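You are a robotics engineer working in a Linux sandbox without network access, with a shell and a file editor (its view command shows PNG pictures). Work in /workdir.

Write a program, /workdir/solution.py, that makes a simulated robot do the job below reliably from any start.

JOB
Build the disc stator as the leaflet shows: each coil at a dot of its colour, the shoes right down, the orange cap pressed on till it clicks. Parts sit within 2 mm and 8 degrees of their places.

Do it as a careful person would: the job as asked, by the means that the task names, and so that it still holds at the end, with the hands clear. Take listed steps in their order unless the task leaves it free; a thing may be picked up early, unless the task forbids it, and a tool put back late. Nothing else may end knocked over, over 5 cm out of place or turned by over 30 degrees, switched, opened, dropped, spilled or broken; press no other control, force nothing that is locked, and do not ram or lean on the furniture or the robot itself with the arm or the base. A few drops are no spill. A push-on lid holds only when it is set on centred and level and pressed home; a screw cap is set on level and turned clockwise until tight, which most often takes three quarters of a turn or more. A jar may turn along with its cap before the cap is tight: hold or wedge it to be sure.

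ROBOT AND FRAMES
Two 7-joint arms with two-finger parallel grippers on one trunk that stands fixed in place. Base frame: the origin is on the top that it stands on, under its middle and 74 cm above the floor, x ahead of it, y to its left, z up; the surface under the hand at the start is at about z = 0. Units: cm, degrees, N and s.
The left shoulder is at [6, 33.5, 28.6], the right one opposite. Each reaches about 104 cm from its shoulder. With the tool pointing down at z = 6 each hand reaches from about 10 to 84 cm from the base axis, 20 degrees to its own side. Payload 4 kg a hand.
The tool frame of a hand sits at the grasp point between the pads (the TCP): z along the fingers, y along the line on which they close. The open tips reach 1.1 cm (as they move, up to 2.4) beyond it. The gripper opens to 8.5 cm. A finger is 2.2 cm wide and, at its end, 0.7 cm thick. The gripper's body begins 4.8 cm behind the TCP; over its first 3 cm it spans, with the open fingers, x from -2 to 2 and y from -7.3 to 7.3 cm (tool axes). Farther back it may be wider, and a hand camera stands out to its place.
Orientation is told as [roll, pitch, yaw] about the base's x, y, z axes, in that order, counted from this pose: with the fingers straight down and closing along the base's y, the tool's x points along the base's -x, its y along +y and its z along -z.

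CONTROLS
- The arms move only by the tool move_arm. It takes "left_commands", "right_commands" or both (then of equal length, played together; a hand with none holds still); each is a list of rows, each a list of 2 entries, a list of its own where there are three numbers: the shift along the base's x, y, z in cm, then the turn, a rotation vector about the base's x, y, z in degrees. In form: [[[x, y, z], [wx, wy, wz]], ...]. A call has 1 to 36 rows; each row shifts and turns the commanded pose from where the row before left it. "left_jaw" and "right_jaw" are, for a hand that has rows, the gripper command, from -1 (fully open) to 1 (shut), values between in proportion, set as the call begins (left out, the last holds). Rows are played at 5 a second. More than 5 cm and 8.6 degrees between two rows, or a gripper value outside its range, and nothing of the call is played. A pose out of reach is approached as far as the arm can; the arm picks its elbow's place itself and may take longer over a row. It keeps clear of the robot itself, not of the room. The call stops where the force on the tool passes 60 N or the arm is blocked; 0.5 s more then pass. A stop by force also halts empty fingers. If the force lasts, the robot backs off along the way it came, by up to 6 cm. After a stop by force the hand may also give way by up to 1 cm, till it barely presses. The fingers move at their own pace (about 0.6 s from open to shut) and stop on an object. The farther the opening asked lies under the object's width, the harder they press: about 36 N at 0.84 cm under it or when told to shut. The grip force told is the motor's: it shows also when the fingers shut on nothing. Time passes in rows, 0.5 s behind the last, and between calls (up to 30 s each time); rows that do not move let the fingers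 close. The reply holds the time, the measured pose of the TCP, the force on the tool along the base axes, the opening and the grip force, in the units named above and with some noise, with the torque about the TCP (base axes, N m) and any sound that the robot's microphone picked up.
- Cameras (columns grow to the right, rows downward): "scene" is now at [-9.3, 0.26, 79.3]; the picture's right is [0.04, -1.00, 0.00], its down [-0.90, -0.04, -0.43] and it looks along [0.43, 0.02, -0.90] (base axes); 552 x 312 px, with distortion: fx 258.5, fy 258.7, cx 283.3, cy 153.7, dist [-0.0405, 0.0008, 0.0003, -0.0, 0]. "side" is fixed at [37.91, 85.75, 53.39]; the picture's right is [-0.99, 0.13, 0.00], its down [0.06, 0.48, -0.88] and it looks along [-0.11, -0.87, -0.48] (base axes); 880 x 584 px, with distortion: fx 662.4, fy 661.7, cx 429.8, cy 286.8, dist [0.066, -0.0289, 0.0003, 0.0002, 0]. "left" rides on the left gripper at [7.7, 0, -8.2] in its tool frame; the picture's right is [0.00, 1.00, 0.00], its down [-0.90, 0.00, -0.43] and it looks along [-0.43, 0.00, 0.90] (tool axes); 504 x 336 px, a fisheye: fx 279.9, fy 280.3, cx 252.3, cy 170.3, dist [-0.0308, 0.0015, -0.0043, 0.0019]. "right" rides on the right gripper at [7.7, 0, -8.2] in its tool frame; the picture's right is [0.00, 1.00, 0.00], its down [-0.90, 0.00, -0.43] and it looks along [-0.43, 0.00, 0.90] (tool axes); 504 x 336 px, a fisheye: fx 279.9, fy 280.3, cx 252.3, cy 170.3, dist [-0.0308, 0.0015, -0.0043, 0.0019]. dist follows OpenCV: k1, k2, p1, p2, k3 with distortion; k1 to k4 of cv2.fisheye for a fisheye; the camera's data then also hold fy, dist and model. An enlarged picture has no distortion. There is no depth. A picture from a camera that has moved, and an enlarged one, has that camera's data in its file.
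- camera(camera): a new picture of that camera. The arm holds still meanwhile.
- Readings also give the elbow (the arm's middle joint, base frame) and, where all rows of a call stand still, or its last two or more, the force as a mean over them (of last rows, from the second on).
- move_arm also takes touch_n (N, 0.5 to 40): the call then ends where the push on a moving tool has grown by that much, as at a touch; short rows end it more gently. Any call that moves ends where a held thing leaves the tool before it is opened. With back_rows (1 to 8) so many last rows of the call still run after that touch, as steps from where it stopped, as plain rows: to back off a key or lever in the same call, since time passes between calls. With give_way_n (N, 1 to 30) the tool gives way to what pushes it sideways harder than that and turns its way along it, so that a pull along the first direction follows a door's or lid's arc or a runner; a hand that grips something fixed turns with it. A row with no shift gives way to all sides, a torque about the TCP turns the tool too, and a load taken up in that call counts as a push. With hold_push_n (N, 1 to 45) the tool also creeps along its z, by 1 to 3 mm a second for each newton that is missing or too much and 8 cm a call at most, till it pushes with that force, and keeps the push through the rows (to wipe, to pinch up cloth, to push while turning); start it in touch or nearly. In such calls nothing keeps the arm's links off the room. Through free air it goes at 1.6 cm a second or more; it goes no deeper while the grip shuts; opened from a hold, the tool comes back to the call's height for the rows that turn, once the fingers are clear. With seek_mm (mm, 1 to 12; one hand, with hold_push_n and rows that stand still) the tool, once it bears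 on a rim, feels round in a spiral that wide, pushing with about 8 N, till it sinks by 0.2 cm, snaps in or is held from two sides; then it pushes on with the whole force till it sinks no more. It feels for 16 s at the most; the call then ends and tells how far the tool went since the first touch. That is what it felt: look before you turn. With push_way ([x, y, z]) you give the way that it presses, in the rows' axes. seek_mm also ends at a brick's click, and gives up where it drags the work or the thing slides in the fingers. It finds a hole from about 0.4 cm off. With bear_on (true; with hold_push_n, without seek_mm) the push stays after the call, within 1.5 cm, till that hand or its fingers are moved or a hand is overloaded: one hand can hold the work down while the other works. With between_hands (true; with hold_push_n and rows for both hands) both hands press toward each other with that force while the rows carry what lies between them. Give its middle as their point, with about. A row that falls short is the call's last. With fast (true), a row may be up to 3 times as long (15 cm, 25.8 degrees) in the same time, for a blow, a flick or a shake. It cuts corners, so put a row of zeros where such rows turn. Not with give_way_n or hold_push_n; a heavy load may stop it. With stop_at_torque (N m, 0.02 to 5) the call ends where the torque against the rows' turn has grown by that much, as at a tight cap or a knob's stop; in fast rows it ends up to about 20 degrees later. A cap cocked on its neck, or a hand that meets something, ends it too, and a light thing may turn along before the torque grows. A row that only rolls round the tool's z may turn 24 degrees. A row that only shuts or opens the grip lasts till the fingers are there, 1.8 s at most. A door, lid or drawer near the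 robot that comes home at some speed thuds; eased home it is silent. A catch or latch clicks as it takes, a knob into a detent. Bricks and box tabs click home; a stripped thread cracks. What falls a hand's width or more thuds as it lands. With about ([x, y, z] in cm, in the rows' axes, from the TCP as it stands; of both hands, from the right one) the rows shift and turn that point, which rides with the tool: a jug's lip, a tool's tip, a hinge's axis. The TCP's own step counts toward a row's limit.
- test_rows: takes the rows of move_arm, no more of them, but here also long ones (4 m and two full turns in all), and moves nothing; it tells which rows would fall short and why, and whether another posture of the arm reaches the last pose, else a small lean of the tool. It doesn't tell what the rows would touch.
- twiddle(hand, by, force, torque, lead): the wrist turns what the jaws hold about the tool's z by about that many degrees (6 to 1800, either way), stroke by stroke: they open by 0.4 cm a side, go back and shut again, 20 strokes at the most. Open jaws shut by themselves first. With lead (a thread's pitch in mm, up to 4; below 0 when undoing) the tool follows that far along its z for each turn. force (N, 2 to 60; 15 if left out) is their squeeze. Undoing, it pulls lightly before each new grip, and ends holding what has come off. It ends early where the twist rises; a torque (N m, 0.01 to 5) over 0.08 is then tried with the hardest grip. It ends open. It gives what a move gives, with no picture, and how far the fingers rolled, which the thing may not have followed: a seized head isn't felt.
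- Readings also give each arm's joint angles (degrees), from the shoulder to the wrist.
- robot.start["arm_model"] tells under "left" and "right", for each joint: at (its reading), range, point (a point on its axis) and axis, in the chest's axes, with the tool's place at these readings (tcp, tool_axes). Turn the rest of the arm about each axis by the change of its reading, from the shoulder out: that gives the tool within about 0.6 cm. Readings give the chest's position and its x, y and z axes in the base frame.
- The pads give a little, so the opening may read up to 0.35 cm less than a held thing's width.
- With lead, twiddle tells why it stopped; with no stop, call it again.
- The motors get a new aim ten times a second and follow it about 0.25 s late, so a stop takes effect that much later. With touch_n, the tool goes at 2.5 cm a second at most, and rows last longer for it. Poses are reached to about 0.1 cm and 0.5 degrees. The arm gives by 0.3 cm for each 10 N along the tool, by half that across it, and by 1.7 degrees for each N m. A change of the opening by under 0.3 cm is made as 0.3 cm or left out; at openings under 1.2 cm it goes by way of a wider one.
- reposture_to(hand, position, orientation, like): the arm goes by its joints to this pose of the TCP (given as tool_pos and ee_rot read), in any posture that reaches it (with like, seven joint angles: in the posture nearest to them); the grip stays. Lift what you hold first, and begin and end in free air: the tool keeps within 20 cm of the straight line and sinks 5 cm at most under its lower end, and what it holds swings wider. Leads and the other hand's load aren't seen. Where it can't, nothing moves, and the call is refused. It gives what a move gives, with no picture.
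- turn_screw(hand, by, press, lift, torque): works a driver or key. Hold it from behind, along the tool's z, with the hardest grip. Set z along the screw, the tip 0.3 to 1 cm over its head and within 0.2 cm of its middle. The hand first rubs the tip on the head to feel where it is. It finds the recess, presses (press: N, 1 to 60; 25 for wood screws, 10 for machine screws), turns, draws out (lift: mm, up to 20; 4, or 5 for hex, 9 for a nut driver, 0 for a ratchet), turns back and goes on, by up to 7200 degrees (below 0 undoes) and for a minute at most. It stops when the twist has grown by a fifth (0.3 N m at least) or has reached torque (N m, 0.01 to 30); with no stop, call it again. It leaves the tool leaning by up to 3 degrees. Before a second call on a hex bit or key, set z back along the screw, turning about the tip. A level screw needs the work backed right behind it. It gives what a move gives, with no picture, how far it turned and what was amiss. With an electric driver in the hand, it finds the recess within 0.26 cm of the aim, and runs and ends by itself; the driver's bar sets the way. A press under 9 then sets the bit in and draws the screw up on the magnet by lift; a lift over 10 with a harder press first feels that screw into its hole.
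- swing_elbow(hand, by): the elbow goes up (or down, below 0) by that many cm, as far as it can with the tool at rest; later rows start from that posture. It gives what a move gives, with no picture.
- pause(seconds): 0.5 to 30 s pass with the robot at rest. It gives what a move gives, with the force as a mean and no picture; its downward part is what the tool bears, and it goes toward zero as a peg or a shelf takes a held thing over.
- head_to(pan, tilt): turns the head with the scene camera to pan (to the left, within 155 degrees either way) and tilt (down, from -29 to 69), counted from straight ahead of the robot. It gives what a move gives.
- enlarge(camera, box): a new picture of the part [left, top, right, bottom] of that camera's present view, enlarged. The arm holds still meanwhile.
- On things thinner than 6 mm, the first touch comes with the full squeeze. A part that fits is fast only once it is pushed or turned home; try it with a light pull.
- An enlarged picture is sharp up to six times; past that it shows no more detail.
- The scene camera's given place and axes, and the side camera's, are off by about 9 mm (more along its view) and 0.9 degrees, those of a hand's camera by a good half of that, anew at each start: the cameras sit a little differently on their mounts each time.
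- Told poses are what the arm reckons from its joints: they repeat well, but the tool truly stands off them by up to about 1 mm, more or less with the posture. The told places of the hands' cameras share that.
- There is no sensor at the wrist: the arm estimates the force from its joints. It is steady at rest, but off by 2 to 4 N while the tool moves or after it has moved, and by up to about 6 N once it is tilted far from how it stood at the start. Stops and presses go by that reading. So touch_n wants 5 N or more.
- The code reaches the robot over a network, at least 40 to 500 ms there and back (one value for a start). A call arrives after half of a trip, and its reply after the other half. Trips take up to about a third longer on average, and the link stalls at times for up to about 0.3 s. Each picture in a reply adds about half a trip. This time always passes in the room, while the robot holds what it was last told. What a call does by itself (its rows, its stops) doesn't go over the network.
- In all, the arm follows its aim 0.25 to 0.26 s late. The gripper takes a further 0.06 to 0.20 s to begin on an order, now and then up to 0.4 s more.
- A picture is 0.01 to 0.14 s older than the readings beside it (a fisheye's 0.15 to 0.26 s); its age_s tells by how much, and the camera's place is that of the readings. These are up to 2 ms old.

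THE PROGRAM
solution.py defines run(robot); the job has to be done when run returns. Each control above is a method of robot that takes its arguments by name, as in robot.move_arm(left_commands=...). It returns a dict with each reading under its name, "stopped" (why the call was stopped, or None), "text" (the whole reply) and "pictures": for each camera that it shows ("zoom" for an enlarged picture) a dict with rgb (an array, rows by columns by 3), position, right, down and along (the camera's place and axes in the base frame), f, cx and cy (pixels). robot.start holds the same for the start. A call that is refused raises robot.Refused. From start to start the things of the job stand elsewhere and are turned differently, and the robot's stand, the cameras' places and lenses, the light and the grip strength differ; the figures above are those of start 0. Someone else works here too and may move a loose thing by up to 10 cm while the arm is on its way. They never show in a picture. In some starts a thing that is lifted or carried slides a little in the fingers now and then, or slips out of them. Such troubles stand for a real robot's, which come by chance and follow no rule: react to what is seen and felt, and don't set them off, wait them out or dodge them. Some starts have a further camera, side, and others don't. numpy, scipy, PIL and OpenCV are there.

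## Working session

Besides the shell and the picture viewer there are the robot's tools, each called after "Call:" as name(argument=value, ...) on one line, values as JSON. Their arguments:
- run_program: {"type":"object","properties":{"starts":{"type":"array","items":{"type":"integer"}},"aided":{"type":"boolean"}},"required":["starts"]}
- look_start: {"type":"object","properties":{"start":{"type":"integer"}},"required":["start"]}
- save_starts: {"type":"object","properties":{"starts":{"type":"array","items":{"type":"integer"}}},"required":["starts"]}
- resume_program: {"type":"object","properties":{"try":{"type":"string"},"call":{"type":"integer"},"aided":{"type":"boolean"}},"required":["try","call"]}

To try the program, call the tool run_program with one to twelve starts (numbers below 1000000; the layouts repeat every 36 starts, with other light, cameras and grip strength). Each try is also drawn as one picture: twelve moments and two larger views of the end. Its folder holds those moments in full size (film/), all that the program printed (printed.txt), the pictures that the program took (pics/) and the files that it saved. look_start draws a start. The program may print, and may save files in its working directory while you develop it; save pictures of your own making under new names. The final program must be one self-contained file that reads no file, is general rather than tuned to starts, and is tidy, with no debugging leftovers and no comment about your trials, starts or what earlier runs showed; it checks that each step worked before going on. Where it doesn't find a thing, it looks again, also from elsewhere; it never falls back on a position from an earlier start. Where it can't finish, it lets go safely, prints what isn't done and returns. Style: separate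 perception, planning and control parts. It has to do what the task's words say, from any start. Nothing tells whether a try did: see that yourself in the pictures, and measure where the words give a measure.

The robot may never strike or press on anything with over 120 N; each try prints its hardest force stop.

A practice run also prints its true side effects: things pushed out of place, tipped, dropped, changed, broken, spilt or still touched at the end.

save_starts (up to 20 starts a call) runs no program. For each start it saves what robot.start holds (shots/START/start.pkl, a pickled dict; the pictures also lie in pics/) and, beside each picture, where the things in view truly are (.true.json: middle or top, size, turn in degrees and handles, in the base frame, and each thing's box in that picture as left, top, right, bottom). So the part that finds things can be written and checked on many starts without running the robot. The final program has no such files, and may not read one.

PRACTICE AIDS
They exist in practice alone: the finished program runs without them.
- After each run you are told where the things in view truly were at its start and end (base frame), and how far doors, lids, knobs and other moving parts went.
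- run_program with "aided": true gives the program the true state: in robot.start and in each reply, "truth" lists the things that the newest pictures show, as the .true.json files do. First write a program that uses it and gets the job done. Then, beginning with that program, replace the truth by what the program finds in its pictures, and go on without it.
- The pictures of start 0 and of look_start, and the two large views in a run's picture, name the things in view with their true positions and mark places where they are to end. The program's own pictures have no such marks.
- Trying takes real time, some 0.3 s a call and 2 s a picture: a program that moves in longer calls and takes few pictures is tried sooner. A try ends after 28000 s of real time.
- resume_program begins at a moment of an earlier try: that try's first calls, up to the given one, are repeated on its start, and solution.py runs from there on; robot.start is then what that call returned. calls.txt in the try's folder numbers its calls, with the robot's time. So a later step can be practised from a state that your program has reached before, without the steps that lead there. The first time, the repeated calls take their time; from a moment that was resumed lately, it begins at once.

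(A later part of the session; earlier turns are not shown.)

```bash
cd /workdir && cat src/s4*
```

```text
# =============================================================================
# Planning: reach and clearance
# =============================================================================

JOINT_MARGIN = 4.0
FINGER_PLAY = 1.4       # how much wider than a part the fingers open to take it
TIGHT_PLAY = 0.55       # the same where there is little room
STEEPEST = 56           # the farthest that the tool leans
STAND_OFF = 4.0         # how far short of a grasp the hand takes its last look


class Linkage:
    """The kinematics of one arm, for many poses at a time."""

    def __init__(self, model, chest):
        self.limits = np.array(model["range"], float)
        self.axes = unit(np.array(model["axis"], float))
        self.points = np.vstack([model["point"], model["tcp"]]) + chest
        points, rotations = self.frames(-np.array([model["at"]]))
        self.points = points[0]
        self.axes = np.round([rotations[0, k] @ self.axes[k] for k in range(7)])
        self.flange = np.round(rotations[0, 6] @ np.transpose(model["tool_axes"]))
        self.signs = self.axes.sum(1)
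        self.upper, self.fore, self.hand = np.diff(self.points[1::2, 2])
        self.shoulder = np.array([*self.points[0, :2], self.points[1, 2]])

    def frames(self, joints):
        """The places of the joints and the tool, and the rotations of the links."""
        points, rotations = [np.tile(self.points[0], (len(joints), 1))], [np.eye(3)]
        for k in range(7):
            rotations.append(rotations[-1] @ turn(self.axes[k], joints[:, k]))
            points.append(points[-1] + rotations[-1] @ (self.points[k + 1] - self.points[k]))
        return np.stack(points, 1), np.stack(rotations[1:], 1)

    def wrists(self, poses):
        return poses[..., :3, 3] - self.hand * poses[..., :3, 2]

    def solve(self, poses):
        """The joint angles with the elbow up, and how far they keep from their limits."""
        wrists, joints = self.wrists(poses), np.zeros((len(poses), 7))
        aim = wrists - self.shoulder
        for _ in range(4):
            span = ((aim ** 2).sum(1) - self.upper ** 2 - self.fore ** 2) / (2 * self.upper * self.fore)
            elbow = np.arccos(np.clip(span, -1, 1))
            lift = np.arctan2(np.hypot(aim[:, 0], aim[:, 1]), aim[:, 2])
            lift -= np.arctan2(self.fore * np.sin(elbow), self.upper + self.fore * np.cos(elbow))
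            joints[:, [0, 1, 3]] = np.degrees([np.arctan2(aim[:, 1], aim[:, 0]), lift, elbow]).T
            joints[:, [0, 1, 3]] *= self.signs[[0, 1, 3]]
            points, rotations = self.frames(joints)
            miss = wrists - points[:, 5]
            aim = aim + np.clip(miss, -3, 3)
        rest = np.swapaxes(rotations[:, 3], 1, 2) @ poses[:, :3, :3] @ self.flange.T
        joints[:, 4:] = self.signs[4:] * np.degrees([
            np.arctan2(rest[:, 1, 2], rest[:, 0, 2]), np.arccos(np.clip(rest[:, 2, 2], -1, 1)),
            np.arctan2(rest[:, 2, 1], -rest[:, 2, 0])]).T
        margin = np.minimum(joints - self.limits[:, 0], self.limits[:, 1] - joints)
        margin[:, 3] = np.minimum(margin[:, 3], joints[:, 3] - 15)
        margin[:, 5] = np.minimum(margin[:, 5], joints[:, 5] - 10)
        return joints, np.where(np.linalg.norm(miss, axis=1) < 0.3, margin.min(1), -90)

    def swing(self, start, goal, rolls):
        """Poses from start to goal that go round the arm's base; rolls are the last joint's angles."""
        ends, share = np.array([start, goal]), np.linspace(0, 1, 30)
        out = (self.wrists(ends) - self.shoulder)[:, :2]
        bearings = np.degrees(np.arctan2(out[:, 1], out[:, 0]))
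        own = turn(Z, -bearings) @ ends[:, :3, :3] @ turn(Z, -self.signs[6] * np.asarray(rolls))
        bearing, radius, roll, height = (np.interp(share, (0, 1), v) for v in (
            bearings, np.linalg.norm(out, axis=1), rolls, ends[:, 2, 3]))
        rotations = turn(Z, bearing) @ spin(share[:, None] * spin_of(own[1] @ own[0].T)) @ own[0]
        rotations = rotations @ turn(Z, self.signs[6] * roll)
        positions = self.shoulder + turn(Z, bearing)[:, :, 0] * radius[:, None] + self.hand * rotations[:, :, 2]
        positions[:, 2] = height
        return make_pose(positions, rotations)


@dataclass
class Block:
    """An obstacle: a box about its pose, with its upright edges rounded."""
    pose: np.ndarray
    half: tuple
    rounding: float = 0.0
    berth: float = 0.0

    def __post_init__(self):
        self.size = np.linalg.norm(self.half) + self.berth

    def gaps(self, points):
        out = np.abs((points - self.pose[:3, 3]) @ self.pose[:3, :3]) - self.half
        level = out[..., :2] + self.rounding
        level = np.linalg.norm(np.maximum(level, 0), axis=-1) + np.minimum(level.max(-1), 0) - self.rounding
        outside = np.hypot(np.maximum(level, 0), np.maximum(out[..., 2], 0))
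        return outside + np.minimum(np.maximum(level, out[..., 2]), 0) - self.berth


def column(foot, head, radius, berth=1.5):
    foot, head = np.array(foot, float), np.array(head, float)
    rotation = Rotation.align_vectors([head - foot], [Z])[0].as_matrix()
    return Block(make_pose((foot + head) / 2, rotation), (radius, radius, np.linalg.norm(head - foot) / 2),
                 radius, berth)


def blocks_of(thing):
    if thing.shape is LEAFLET:
        return [Block(thing.pose @ flat_pose(0, 0, -6), (*LEAFLET.half, 6), berth=1.5)]
    blocks = []
    for prism in thing.shape.prisms:
        centre = prism.outline.mean(0)
        frame = flat_pose(0, 0, 0, np.degrees(np.arctan2(*centre[::-1])) if np.linalg.norm(centre) > 2 else 0)
        outline = placed(prism.outline, inverse(frame))
        half = np.ptp(outline, axis=0) / 2
        rounding = 0 if len(outline) == 4 else half.min() * (1 if np.isclose(*half) else 0.6)
        middle = flat_pose(*(outline.min(0) + half), (prism.top + prism.bottom) / 2)
        blocks.append(Block(thing.pose @ frame @ middle, (*(half + thing.doubt), (prism.top - prism.bottom) / 2),
                            rounding + thing.doubt))
    return blocks


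HEAD_MOUNT = [column((0, 0, 0), (0, 0, 5.5), 5.3), column((0, 0, 0), (-9, 0, 75), 2.3),
              Block(flat_pose(2.0, 0, 9.5), (5.3, 2.5, 2.3), berth=1.5)]


def load_balls(load):
    """Balls that cover a held thing, whose pose is given in the tool's frame."""
    corners = carry(load.pose, load.shape.corners)
    return np.column_stack([corners, np.zeros(len(corners))])[::max(1, len(corners) // 30) | 1]


class Space:
    """Where one arm may go among the given things."""

    def __init__(self, linkages, hand, things, shunned=()):
        self.linkage, self.shunned = linkages[hand], shunned
        self.trunk = HEAD_MOUNT + [column(arm.shoulder * (1, 1, 0), arm.shoulder + 6 * Z, 5.0)
                                   for arm in linkages.values()]
        self.trunk += [column(arm.shoulder, arm.shoulder + 45 * Z, 9.0) for name, arm in linkages.items()
                       if name != hand]
        self.blocks = self.trunk + [block for thing in things for block in blocks_of(thing)]

    def gaps(self, poses, balls, blocks=None):
        """How clear the balls keep in each pose, up to 4 cm: of the given blocks, or of the table and all."""
        centres = carry(poses, balls[:, :3])
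        gaps = centres[..., 2] - balls[:, 3] + (4 if blocks else 0)
        for block in blocks or self.blocks:
            near = np.linalg.norm(centres - block.pose[:3, 3], axis=-1) - balls[:, 3] < block.size + 4
            if near.any():
                gaps[near] = np.minimum(gaps[near], block.gaps(centres[near]) - balls[np.nonzero(near)[1], 3])
        return np.minimum(gaps.min(-1), 4)

    def costs(self, poses, balls, least=0.03, back=0.0):
        """How awkward each pose is, with the way back from it along the tool; infinite if it can't be."""
        costs = np.zeros(len(poses))
        for failed in self.shunned:
            near = np.linalg.norm(poses[:, :3, 3] - failed[:3, 3], axis=1) < 7
            costs += near * (10 + 40 * (np.linalg.norm(spin_of(poses[:, :3, :3] @ failed[:3, :3].T), axis=1) < 25))
        for pose in [poses] + [poses @ flat_pose(0, 0, -back * share) for share in (0.4, 1) if back]:
            margins = self.linkage.solve(pose)[1]
            costs[margins < JOINT_MARGIN] = np.inf
            open_ = np.isfinite(costs)
            gaps = self.gaps(pose[open_], balls)
            costs[open_] += np.where(gaps < least, np.inf, 0.5 * np.maximum(0, 20 - margins[open_]))
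            costs[open_] += 2 * np.maximum(0, 3 - self.gaps(pose[open_], balls, self.trunk))
        return costs

    def raised(self, way, balls, least, floor):
        """A way, lifted just as far as it takes to keep clear and above a floor; None if lifting does not help."""
        lifts = np.array([0, 0.7, 1.5, 2.5, 4, 6, 9, 13, 18, 24, 31])
        tried = shifted(way[:, None], lifts[:, None] * Z)
        free = self.gaps(tried.reshape(-1, 4, 4), balls).reshape(len(way), -1) > least
        if not free.any(1).all():
            return None
        needs = np.maximum(lifts[free.argmax(1)], floor - way[:, 2, 3])
        apart = np.linalg.norm(way[:, None, :2, 3] - way[:, :2, 3], axis=2)
        return shifted(way, np.outer((needs - np.maximum(apart - 2.5, 0)).max(1), Z))

    def route(self, start, roll, goal, balls, below=()):
        """A short and low way for the tool, as poses, that passes little over the things below; None if none is free."""
        direct = self.linkage.swing(start, goal, (roll, self.linkage.solve(goal[None])[0][0, 6]))
        tight = min(0.3, self.gaps(np.array([start, goal]), balls).min() - 0.1)
        arch = np.minimum(1, 1.6 * np.sin(np.linspace(0, np.pi, len(direct))))
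        aside = turn(Z, np.arange(0, 360, 45)) @ X

        def through(bulge, least, floor):
            way = self.raised(shifted(direct, np.outer(arch, bulge)), balls, least, floor)
            if way is None:
                return None
            poses = np.concatenate([straight(start, way[0], 4), way, straight(way[-1], goal, 4)])
            joints, margins = self.linkage.solve(poses[4:])
            smooth = margins[3:].min() > 0 and np.abs(np.diff(joints, axis=0)).max() < 60
            return poses if smooth and self.gaps(poses, balls).min() > tight - 0.1 else None

        def cost(poses):
            over = sum(np.linalg.norm(poses[:, :2, 3] - thing.middle[:2], axis=1) < thing.shape.radius + 2
                       for thing in below)
            return np.linalg.norm(np.diff(poses[:, :3, 3], axis=0), axis=1) @ (1 + 0.15 * poses[:, 2, 3] + 4 * over)[1:]

        groups = [[0 * Z], [*5 * aside, *12 * aside], 22 * aside]
        if below:
            groups[:2] = [groups[0] + groups[1]]
        for least, floor, bulges in itertools.product((1.2, tight), (0, 20, 36), groups):
            ways = [way for way in (through(bulge, least, floor) for bulge in bulges) if way is not None]
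            if ways:
                return min(ways, key=cost)
        return None

    def viewpoint(self, point, away, like, balls):
        """A pose from which the hand's camera sees a point from about above, turned nearly as like is."""
        leans = [np.eye(3)] + [turn(turn(Z, way) @ Y, lean) for lean in (12, 24, 36, 48) for way in range(0, 360, 30)]
        rotations = (np.array(leans)[:, None] @ turn(Z, np.arange(0, 360, 20)) @ TOOL_DOWN).reshape(-1, 3, 3)
        rotations = np.concatenate([like[None, :3, :3], rotations])
        sight = turn(Y, -12) @ Z
        poses = make_pose(point - rotations @ (CAMERA + away * sight), rotations)
        line = [(*(CAMERA + length * sight), -0.7) for length in np.arange(3, away - 6, 2.0)]
        costs = self.costs(poses, np.vstack([balls, line]), least=1.0)
        costs += np.degrees(np.arccos(np.clip(-(rotations @ sight)[:, 2], -1, 1)))
        costs += 0.15 * np.linalg.norm(spin_of(rotations @ like[:3, :3].T), axis=1)
        return poses[costs.argmin()] if np.isfinite(costs.min()) else None


def straight(start, goal, count):
    """Poses along the straight way from start to goal, without the start."""
    share = np.arange(1, count + 1)[:, None] / count
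    rotations = spin(share * spin_of(goal[:3, :3] @ start[:3, :3].T)) @ start[:3, :3]
    return make_pose(start[:3, 3] + share * (goal[:3, 3] - start[:3, 3]), rotations)


# =============================================================================
# Planning: grasps
# =============================================================================

@dataclass
class Plan:
    """Take a thing with a hand in a pose, and bring it to a goal: its seat, or a better place to lie."""
    hand: str
    grasp: np.ndarray
    width: float
    play: float
    goal: np.ndarray
    cost: float
    seats: bool


def taking_costs(space, grasps, width):
    """What each grasp costs, and how much wider than the thing the fingers can open for it."""
    roomy = space.costs(grasps, hand_balls(width + FINGER_PLAY), back=STAND_OFF)
    costs, narrow = roomy.copy(), np.isinf(roomy)
    costs[narrow] = 25 + space.costs(grasps[narrow], hand_balls(width + TIGHT_PLAY), least=-0.05, back=STAND_OFF)
    return costs, np.where(narrow, TIGHT_PLAY, FINGER_PLAY)


def fitting_grasps(thing):
    """Grasps from above that leave room for the fingers in the stator: poses, width and leans.

    Only the disc is taken with a lean, as it may be too big to be set down on the way.
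    """
    shape = thing.shape
    width = 2 * shape.grip.outline[:, 0].max()
    ways = [(yaw, 0) for yaw in ((90, 270) if shape.period == 360 else range(0, 360, 15))]
    ways += itertools.product(range(30, 360, 60), (-21, -14, -7, 7, 14, 21) if shape is DISC else ())
    yaws, leans = np.transpose(ways)
    rotations = turn(Z, yaws) @ turn(Y, leans) @ TOOL_DOWN
    tips = np.outer(shape.pinch + 0.8 * HALF_FINGER * np.abs(rotations[:, 2, 0]), Z)
    return thing.pose @ make_pose(tips - finger_reach(width) * rotations[:, :, 2], rotations), width, np.abs(leans)


def leaning_grasps(thing):
    """All grasps across a thing, however it lies, as groups of: poses, width, costs."""
    shape, tilt = thing.shape, tilt_of(thing.pose)
    prism = shape.grip if tilt < 40 else shape.widest
    centre = carry(thing.pose, Z[None] * (prism.top + prism.bottom) / 2)[0]
    floor = carry(thing.pose, shape.corners)[:, 2].min()
    centre[2] = max(centre[2], floor + 0.55)
    ways = turn(Z, np.arange(0, 180, 15))[:, :, 0] @ thing.pose[:3, :3].T
    if 8 < tilt < 172:
        ways = np.vstack([ways[np.abs(ways[:, 2]) < 0.25], unit(np.cross(thing.pose[:3, 2], Z))])
    lows = floor + np.array((shape.pinch, 0.5) if tilt < 8 else (0.2, 0.7, 1.2))
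    for way in ways:
        own_way = way @ thing.pose[:3, :3]
        across = prism.outline @ own_way[:2]
        width = np.ptp(across)
        middle = centre + way * (across.max() + across.min()) / 2
        poses, costs = [], []
        for side, lean, room in itertools.product((1, -1), range(-STEEPEST, STEEPEST + 1, 7), middle[2] - lows):
            closing = side * unit(way * (1, 1, 0))
            rotation = turn(closing, lean) @ np.transpose([np.cross(closing, -Z), closing, -Z])
            sine, cosine = np.sin(np.radians(abs(lean))), np.cos(np.radians(lean))
            inward = min(HALF_FINGER, 0.55 * max(room, 0.3) / max(sine, 0.01))
            depth = min(1.1, (room - inward * sine) / cosine)
            if depth > -0.2:
                tip = middle + rotation @ ((HALF_FINGER - inward) * np.sign(rotation[2, 0]), 0, depth)
                poses.append(make_pose(tip - finger_reach(width) * rotation[:, 2], rotation))
                costs.append(0.4 * abs(lean) + 20 * max(0, 0.6 - min(depth, inward)))
        skew = abs(own_way[1]) * (1.3 - abs(own_way[1])) if shape.period == 360 else 0
        if poses and width + FINGER_PLAY < 8.5:
            yield np.array(poses), width, np.array(costs) + 30 * skew + 60 * abs(way[2])


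def plan_fitting(space, hand, thing, seats):
    """The best way to take an upright thing straight to one of its seats, or None."""
    if not thing.upright:
        return None
    grasps, width, leans = fitting_grasps(thing)
    taking, plays = taking_costs(space, grasps, width)
    taking += leans
    rolls = space.linkage.solve(grasps)[0][:, 6]
    plans = []
    for seat in seats if np.isfinite(taking).any() else ():
        setting = seat @ inverse(thing.pose) @ grasps
        joints, margins = space.linkage.solve(setting)
        costs = taking + space.costs(shifted(setting, 6 * Z), hand_balls(width)) + 1.5 * np.maximum(0, 20 - margins)
        costs += 0.02 * np.abs(joints[:, 6] - rolls)
        costs += 0.5 * (distance(seat, thing.pose) - min(distance(other, thing.pose) for other in seats))
        costs[margins < JOINT_MARGIN] = np.inf
        best = costs.argmin()
        if costs[best] < np.inf:
            plans.append(Plan(hand, grasps[best], width, plays[best], seat, costs[best], True))
    return min(plans, key=lambda plan: plan.cost, default=None)


def righted(thing, grasp):
    """The most upright rotation in which a grasp can set a thing down; the tool's lean and its tilt then."""
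    back = -grasp[:3, 2] @ thing.pose[:3, :3]
    rotation = turn(X, 180) if thing.shape.reversible and back[2] < 0 else np.eye(3)
    back = rotation @ back
    lean = np.degrees(np.arccos(np.clip(back[2], -1, 1)))
    if lean > STEEPEST + 1:
        return spin(unit(np.cross(back, Z)) * (lean - STEEPEST)) @ rotation, STEEPEST, lean - STEEPEST
    return rotation, lean, 0.0


def plan_laying(space, thing, grasp, width, spots, spot_costs):
    """The best pose on one of the spots in which a grasp can set a thing down, upright if possible, and its cost."""
    rotations = turn(Z, np.arange(0, 360, 20)) @ righted(thing, grasp)[0]
    goals = np.concatenate([thing.shape.lying(rotations, *spot[:2]) for spot in spots])
    setting = goals @ inverse(thing.pose) @ grasp
    costs = np.repeat(spot_costs, len(rotations))
    costs += space.costs(setting, hand_balls(width + FINGER_PLAY), least=0.1, back=STAND_OFF)
    costs += 0.02 * np.abs(space.linkage.solve(setting)[0] - space.linkage.solve(grasp[None])[0])[:, 6]
    return goals[costs.argmin()], costs.min()


def plan_shifting(space, hand, thing, spots, spot_costs):
    """The best way to take a thing, however it lies, and set it down on one of the spots."""
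    options = []
    for grasps, width, costs in leaning_grasps(thing):
        taking, plays = taking_costs(space, grasps, width)
        for k in np.flatnonzero(taking < np.inf):
            _, lean, tilt = righted(thing, grasps[k])
            options.append((costs[k] + taking[k] + 0.3 * lean + (40 + 2 * tilt) * (tilt > 0), grasps[k], width, plays[k]))
    best = None
    for cost, grasp, width, play in sorted(options, key=lambda option: option[0])[:150]:
        if best and best.cost <= cost + spot_costs.min() + 1:
            break
        goal, laying = plan_laying(space, thing, grasp, width, spots, spot_costs)
        if cost + laying < (best.cost if best else np.inf):
            best = Plan(hand, grasp, width, play, goal, cost + laying, False)
    return best
```

```bash
cd /workdir && cat src/s5* src/s6*
```

```text
# =============================================================================
# Control
# =============================================================================

PARKING_HEIGHT = 41.0
HIGH_ROAD = 38.0        # above everything on the bench
TOUCH = 7.0


class Setback(Exception):
    """A step that did not work, and may be tried anew."""


class Failure(Exception):
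    """The job cannot be finished."""


class Dropped(Setback):
    def __init__(self, thing):
        super().__init__(f"the {thing.shape.name} slipped out of the fingers")
        self.thing = thing


def jaw_for(opening):
    return float(np.clip(1 - opening / 4.25, -1, 1))


def rows_along(start, poses, step, swivel=8.0):
    """Rows for move_arm that lead from start through the poses, at an even pace."""
    poses = np.concatenate([start[None], poses])
    turns = spin_of(poses[1:, :3, :3] @ np.swapaxes(poses[:-1, :3, :3], 1, 2))
    shifts = np.diff(poses[:, :3, 3], axis=0)
    lengths = np.maximum(np.linalg.norm(shifts, axis=1) / step, np.linalg.norm(turns, axis=1) / swivel)
    marks = np.concatenate([[0], np.cumsum(lengths + 1e-6)])
    at = np.linspace(0, marks[-1], max(1, int(np.ceil(marks[-1] - 0.01))) + 1)
    k = np.clip(np.searchsorted(marks, at) - 1, 0, len(lengths) - 1)
    share = ((at - marks[k]) / np.diff(marks)[k])[:, None]
    positions, rotations = poses[k, :3, 3] + share * shifts[k], spin(share * turns[k]) @ poses[k, :3, :3]
    return np.stack([np.diff(positions, axis=0), spin_of(rotations[1:] @ np.swapaxes(rotations[:-1], 1, 2))], 1)


class Body:
    """The robot's controls, told in poses and views."""

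    def __init__(self, robot):
        self.robot, self.reading = robot, dict(robot.start)
        chest = np.array(robot.start["chest position"])
        self.linkages = {hand: Linkage(robot.start["arm_model"][hand], chest) for hand in HANDS}
        self.clicks = 0         # how often something was heard to snap in
        self.mounts = {}        # how each hand's camera sits off its told place
        self.tints = {camera: tint_of(picture) for camera, picture in robot.start["pictures"].items()}
        self.hand_pictures = {hand: (self.tool(hand), robot.start["pictures"][hand]) for hand in HANDS}

    def call(self, control, **arguments):
        try:
            reply = getattr(self.robot, control)(**arguments)
        except self.robot.Refused as refusal:
            raise Setback(f"{control} was refused: {refusal}") from refusal
        self.reading.update(reply)
        self.clicks += any(line.startswith("heard") and ("snap" in line or "click" in line)
                           for line in reply["text"].splitlines())
        return reply

    def tool(self, hand):
        rotation = Rotation.from_euler("xyz", self.reading[f"{hand}_ee_rot"], degrees=True).as_matrix()
        return make_pose(self.reading[f"{hand}_tool_pos"], rotation @ TOOL_DOWN)

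    def joints(self, hand):
        return np.array(self.reading[f"{hand}_joint angles"])

    def opening(self, hand):
        return self.reading[f"{hand}_opening"]

    def play(self, hand, rows, opening=None, **options):
        """Plays rows, and tells why they stopped, if they did."""
        if opening is not None:
            options[f"{hand}_jaw"] = jaw_for(opening)
        for part in np.array_split(rows, -(-len(rows) // 36)):
            stopped = self.call("move_arm", **{f"{hand}_commands": part.tolist()}, **options)["stopped"]
            if stopped:
                return stopped
        return None

    def follow(self, hand, poses, step=4.0, settle=0, **options):
        rows = rows_along(self.tool(hand), np.reshape(poses, (-1, 4, 4)), step)
        return self.play(hand, np.concatenate([rows, np.zeros((settle, 2, 3))]), **options)

    def stay(self, hand, rows=1, **options):
        return self.play(hand, np.zeros((rows, 2, 3)), **options)

    def reposture(self, hand, pose):
        angles = Rotation.from_matrix(pose[:3, :3] @ TOOL_DOWN).as_euler("xyz", degrees=True)
        like = self.linkages[hand].solve(pose[None])[0][0]
        self.call("reposture_to", hand=hand, position=pose[:3, 3].tolist(), orientation=angles.tolist(),
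                  like=like.tolist())

    def at(self, hand, pose, within=0.6):
        tool = self.tool(hand)
        return np.linalg.norm(tool[:3, 3] - pose[:3, 3]) < within and angle_between(tool, pose) < 5 * within

    def picture(self, camera, box=None):
        if box is None:
            return self.call("camera", camera=camera)["pictures"][camera]
        return self.call("enlarge", camera=camera, box=[int(v) for v in box])["pictures"]["zoom"]

    def hand_view(self, hand, points=None, margin=0.0):
        """What a hand's camera sees, enlarged to the given points and a margin round them."""
        tool, box = self.tool(hand), None
        correction = tool @ self.mounts.get(hand, np.eye(4)) @ inverse(tool)
        if points is not None:
            first_tool, first_picture = self.hand_pictures[hand]
            whole = View(first_picture, self.tints[hand], correction @ tool @ inverse(first_tool))
            pixels = whole.project(points)
            half = max(45, np.ptp(pixels, axis=0).max() / 2 + margin * whole.scale(points.mean(0)))
            half = np.minimum(half, whole.size / 2)
            centre = np.clip((pixels.min(0) + pixels.max(0)) / 2, half, whole.size - half)
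            box = [*(centre - half), *(centre + half)]
        return View(self.picture(hand, box), self.tints[hand], correction, tool, fingers(tool, self.opening(hand)))


class Mover:
    """Moves one arm at a time over the bench, while the other is parked."""

    def __init__(self, body, bench):
        self.body, self.bench = body, bench
        self.hand = None        # the arm that is out
        self.load = None        # what it holds, in the tool's frame
        self.grip = 0.0         # the opening at which it took that
        self.shunned = {hand: [] for hand in HANDS}     # poses that did not work out

    @property
    def tool(self):
        return self.body.tool(self.hand)

    def space(self, hand, but=()):
        things = [thing for thing in self.bench.obstacles() if thing not in but]
        return Space(self.body.linkages, hand, things, self.shunned[hand])

    def give_up(self, pose, why):
        self.shunned[self.hand].append(pose)
        raise Setback(why)

    def poised(self, hand, bearing, radius, roll):
        """A pose high above the bench, with the fingers down and the last joint near an angle."""
        linkage = self.body.linkages[hand]
        position = linkage.shoulder * (1, 1, 0) + turn(Z, bearing) @ (radius, 0, PARKING_HEIGHT)
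        yaw = bearing + 180 - linkage.signs[6] * np.clip(roll, -140, 140)
        return make_pose(position, turn(Z, yaw) @ TOOL_DOWN)

    def parking_pose(self, hand):
        return self.poised(hand, 95 if hand == "left" else -95, 30, self.body.joints(hand)[6])

    def unfold(self):
        """Parks both arms from the start, with their elbows up."""
        for hand in HANDS:
            tool = self.body.tool(hand)
            self.body.follow(hand, shifted(tool, Z * max(0, PARKING_HEIGHT - tool[2, 3])))
        for hand in HANDS:
            self.body.reposture(hand, self.parking_pose(hand))

    def park(self):
        if self.hand:
            self.travel(self.parking_pose(self.hand))
        self.hand = None

    def use(self, hand):
        if hand != self.hand:
            self.park()
            self.hand = hand

    def travel(self, goal, opening=None):
        """Brings the tool to a pose, round whatever is in the way; if need be by way of a fresh posture."""
        if opening is not None and abs(opening - self.body.opening(self.hand)) < 0.3:
            opening = None
        if not self.drive(goal, opening):
            if not self.drive(self.high_over(self.tool)):
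                self.lift(max(0, HIGH_ROAD - self.tool[2, 3]), 4.0)
            self.body.reposture(self.hand, self.high_over(goal))
            self.check_load()
            if not self.drive(goal, opening):
                self.give_up(goal, "the arm did not reach its pose")

    def high_over(self, pose):
        """An easy pose high up, toward a given one."""
        linkage = self.body.linkages[self.hand]
        out = (pose[:3, 3] - linkage.shoulder) * (1, 1, 0)
        bearing = np.clip(np.degrees(np.arctan2(out[1], out[0])), *((-60, 95) if self.hand == "left" else (-95, 60)))
        return self.poised(self.hand, bearing, 38, linkage.solve(pose[None])[0][0, 6])

    def drive(self, goal, opening=None):
        """Follows a free way to a pose, and tells whether it got there."""
        body, hand = self.body, self.hand
        balls = hand_balls(max(body.opening(hand), opening or 0))
        if self.load:
            balls = np.vstack([balls, load_balls(self.load)])
        below = [thing for thing in (self.bench.yoke, self.bench.tray) if thing and self.load]
        route = self.space(hand).route(self.tool, body.joints(hand)[6], goal, balls, below)
        if route is None:
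            return False
        body.follow(hand, route, step=3.5 if self.load else 4.8, settle=1, opening=opening)
        self.check_load()
        return body.at(hand, goal)

    def slide(self, goal, step=2.5, opening=None):
        """A short straight move through free air."""
        self.body.follow(self.hand, goal, step=step, settle=1, opening=opening)
        self.check_load()
        if not self.body.at(self.hand, goal):
            self.give_up(goal, "the arm did not reach its pose")

    def feel(self, *legs):
        """Moves through legs of (pose, step), and tells whether it touched something on the way."""
        starts = [self.tool] + [pose for pose, _ in legs]
        rows = np.concatenate([rows_along(start, pose[None], step) for start, (pose, step) in zip(starts, legs)])
        touched = self.body.play(self.hand, rows, touch_n=TOUCH)
        self.check_load()
        return touched is not None

    def back_off(self, length):
        self.body.follow(self.hand, self.tool @ flat_pose(0, 0, -length), step=1.5)

    def lift(self, height, step=1.5):
        self.body.follow(self.hand, shifted(self.tool, height * Z), step=step)
        self.check_load()

    def take(self, thing, grasp, width, play):
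        """Goes down round a thing from the stand-off, and shuts the fingers on it."""
        if self.feel((grasp @ flat_pose(0, 0, -2.6), 0.45), (grasp, 0.45)):
            self.back_off(STAND_OFF)
            self.give_up(grasp, f"the fingers met something on the way to the {thing.shape.name}")
        self.body.stay(self.hand, opening=max(0, width - 1.5))
        if not -0.55 < self.body.opening(self.hand) - width < 0.3:
            self.let_go(width + play)
            self.back_off(STAND_OFF)
            raise Setback(f"the fingers did not shut on the {thing.shape.name}")
        pose = inverse(self.tool) @ thing.pose
        off_centre = (inverse(grasp) @ thing.pose)[1, 3] - pose[1, 3]
        self.load, self.grip = Thing(thing.shape, shifted(pose, off_centre * Y)), self.body.opening(self.hand)

    def press(self, force):
        self.body.stay(self.hand, 5, hold_push_n=force)

    def wiggle(self):
        """Feels round for the way in, with a light push."""
        self.body.stay(self.hand, 3, hold_push_n=10, seek_mm=2, push_way=[0, 0, -1])
        self.check_load()

    def check_load(self):
        if self.load and self.body.opening(self.hand) < self.grip - 0.9:
            lost, self.load = Thing(self.load.shape, self.tool @ self.load.pose), None
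            raise Dropped(lost)

    def let_go(self, opening):
        self.body.stay(self.hand, opening=opening)
        self.load = None


# =============================================================================
# What is known of the bench
# =============================================================================

WORK_RADIUS = 58.0
SEAT_HEIGHTS = {DISC: PLATE_TOP, **dict.fromkeys(COILS.values(), 1.7), SHOE: 2.8, RING: 2.8, CAP: 4.1}


class Bench:
    def __init__(self):
        self.nest = self.yoke = self.leaflet = self.tray = None
        self.dots = None        # the colour at each tooth
        self.loose = []         # parts that lie about
        self.built = []         # parts in the stator, in the yoke's frame
        self.vacated = []       # places where parts have lain
        self.lost = []          # parts that were last seen or held here
        self.refuted = []       # sightings that a close look did not bear out

    def fixtures(self):
        return [thing for thing in (self.nest, self.yoke, self.leaflet, self.tray) if thing]

    def stator(self):
        return [Thing(part.shape, self.yoke.pose @ part.pose) for part in self.built]

    def obstacles(self):
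        return self.fixtures() + self.stator() + self.loose

    def missing(self, shape):
        return NEEDED[shape] - sum(part.shape is shape for part in self.built)

    def known(self, shapes):
        return [thing for thing in self.loose if thing.shape in shapes]

    def note(self, things, doubt):
        """Takes in sightings; each replaces what was thought to lie there, and the weakest of too many is dropped."""
        for thing in distinct(things):
            if any(old.shape is thing.shape and distance(old.middle, thing.middle) < 1.5 for old in self.refuted):
                continue
            rivals = [old for old in self.loose if np.linalg.norm(old.middle - thing.middle) < 2.2]
            if all(old.doubt >= doubt if old.shape is thing.shape else old.score < thing.score for old in rivals):
                self.loose = [old for old in self.loose if old not in rivals]
                self.loose.append(Thing(thing.shape, self.resting(thing), thing.score, doubt))
            if len(self.known([thing.shape])) > self.missing(thing.shape):
                self.loose.remove(min(self.known([thing.shape]), key=lambda thing: thing.score))

    def refute(self, thing):
        self.loose.remove(thing)
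        self.refuted.append(thing)

    def on_stator(self, point):
        return distance(point, self.yoke.pose) < 7.5

    def seat_near(self, thing):
        """The open seat that a part lies in or right above, if there is one."""
        pose = inverse(self.yoke.pose) @ thing.pose
        return next((seat for seat in self.seats(thing.shape) if distance(seat, pose) < 0.4 and tilt_of(pose) < 10
                     and (not thing.shape.period or abs(wrap(yaw_of(pose) - yaw_of(seat))) < 8)), None)

    def seats(self, shape):
        """The poses that are still open to a part, in the yoke's frame."""
        lift = flat_pose(0, 0, SEAT_HEIGHTS[shape])
        if shape.period < 360:
            return [lift @ flat_pose(0, 0, 0, 60 * k) for k in range(6)]
        taken = [part.pose for part in self.built if part.shape is shape]
        return [lift @ slot for slot, colour in zip(SLOTS, self.dots) if shape in (SHOE, COILS[colour])
                and all(distance(slot, pose) > 1 for pose in taken)]

    def floors(self, shape, point):
        """The heights on which a part near a point may rest."""
        def outside(thing):
            return (np.abs(carry(inverse(thing.pose), point[None])[0, :2]) - thing.shape.half).max()

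        if self.on_stator(point):
            top = POST_TOP if shape.period < 360 else TOOTH_TOP + 0.7 * (self.missing(SHOE) < 6)
            return sorted({SEAT_HEIGHTS[shape], TOOTH_TOP, top})
        if outside(self.nest) < 1:
            return 0.0, NEST.height
        if self.tray and outside(self.tray) < -1.2:
            return (TRAY_FLOOR, TRAY_TOP) if shape is SHOE else (TRAY_TOP,)
        if self.tray and outside(self.tray) < 1:
            return 0.0, TRAY_FLOOR
        return (0.0,)

    def resting(self, thing):
        """A part's measured pose, made to agree with the floor under it."""
        propped = self.on_stator(thing.middle) and not thing.upright
        return thing.levelled(() if propped else self.floors(thing.shape, thing.middle))

    def spots(self):
        """Places that are surely on the table, as they lie between the things on it."""
        places = [*self.vacated, *(thing.middle for thing in self.fixtures() + self.loose if thing.score > 0.6)]
        spots = self.nest.pose[:3, 3] * (1, 1, 0) + grid(45, 3)
        return spots[Delaunay(np.vstack([places, X, Y])[:, :2]).find_simplex(spots[:, :2]) >= 0]
```

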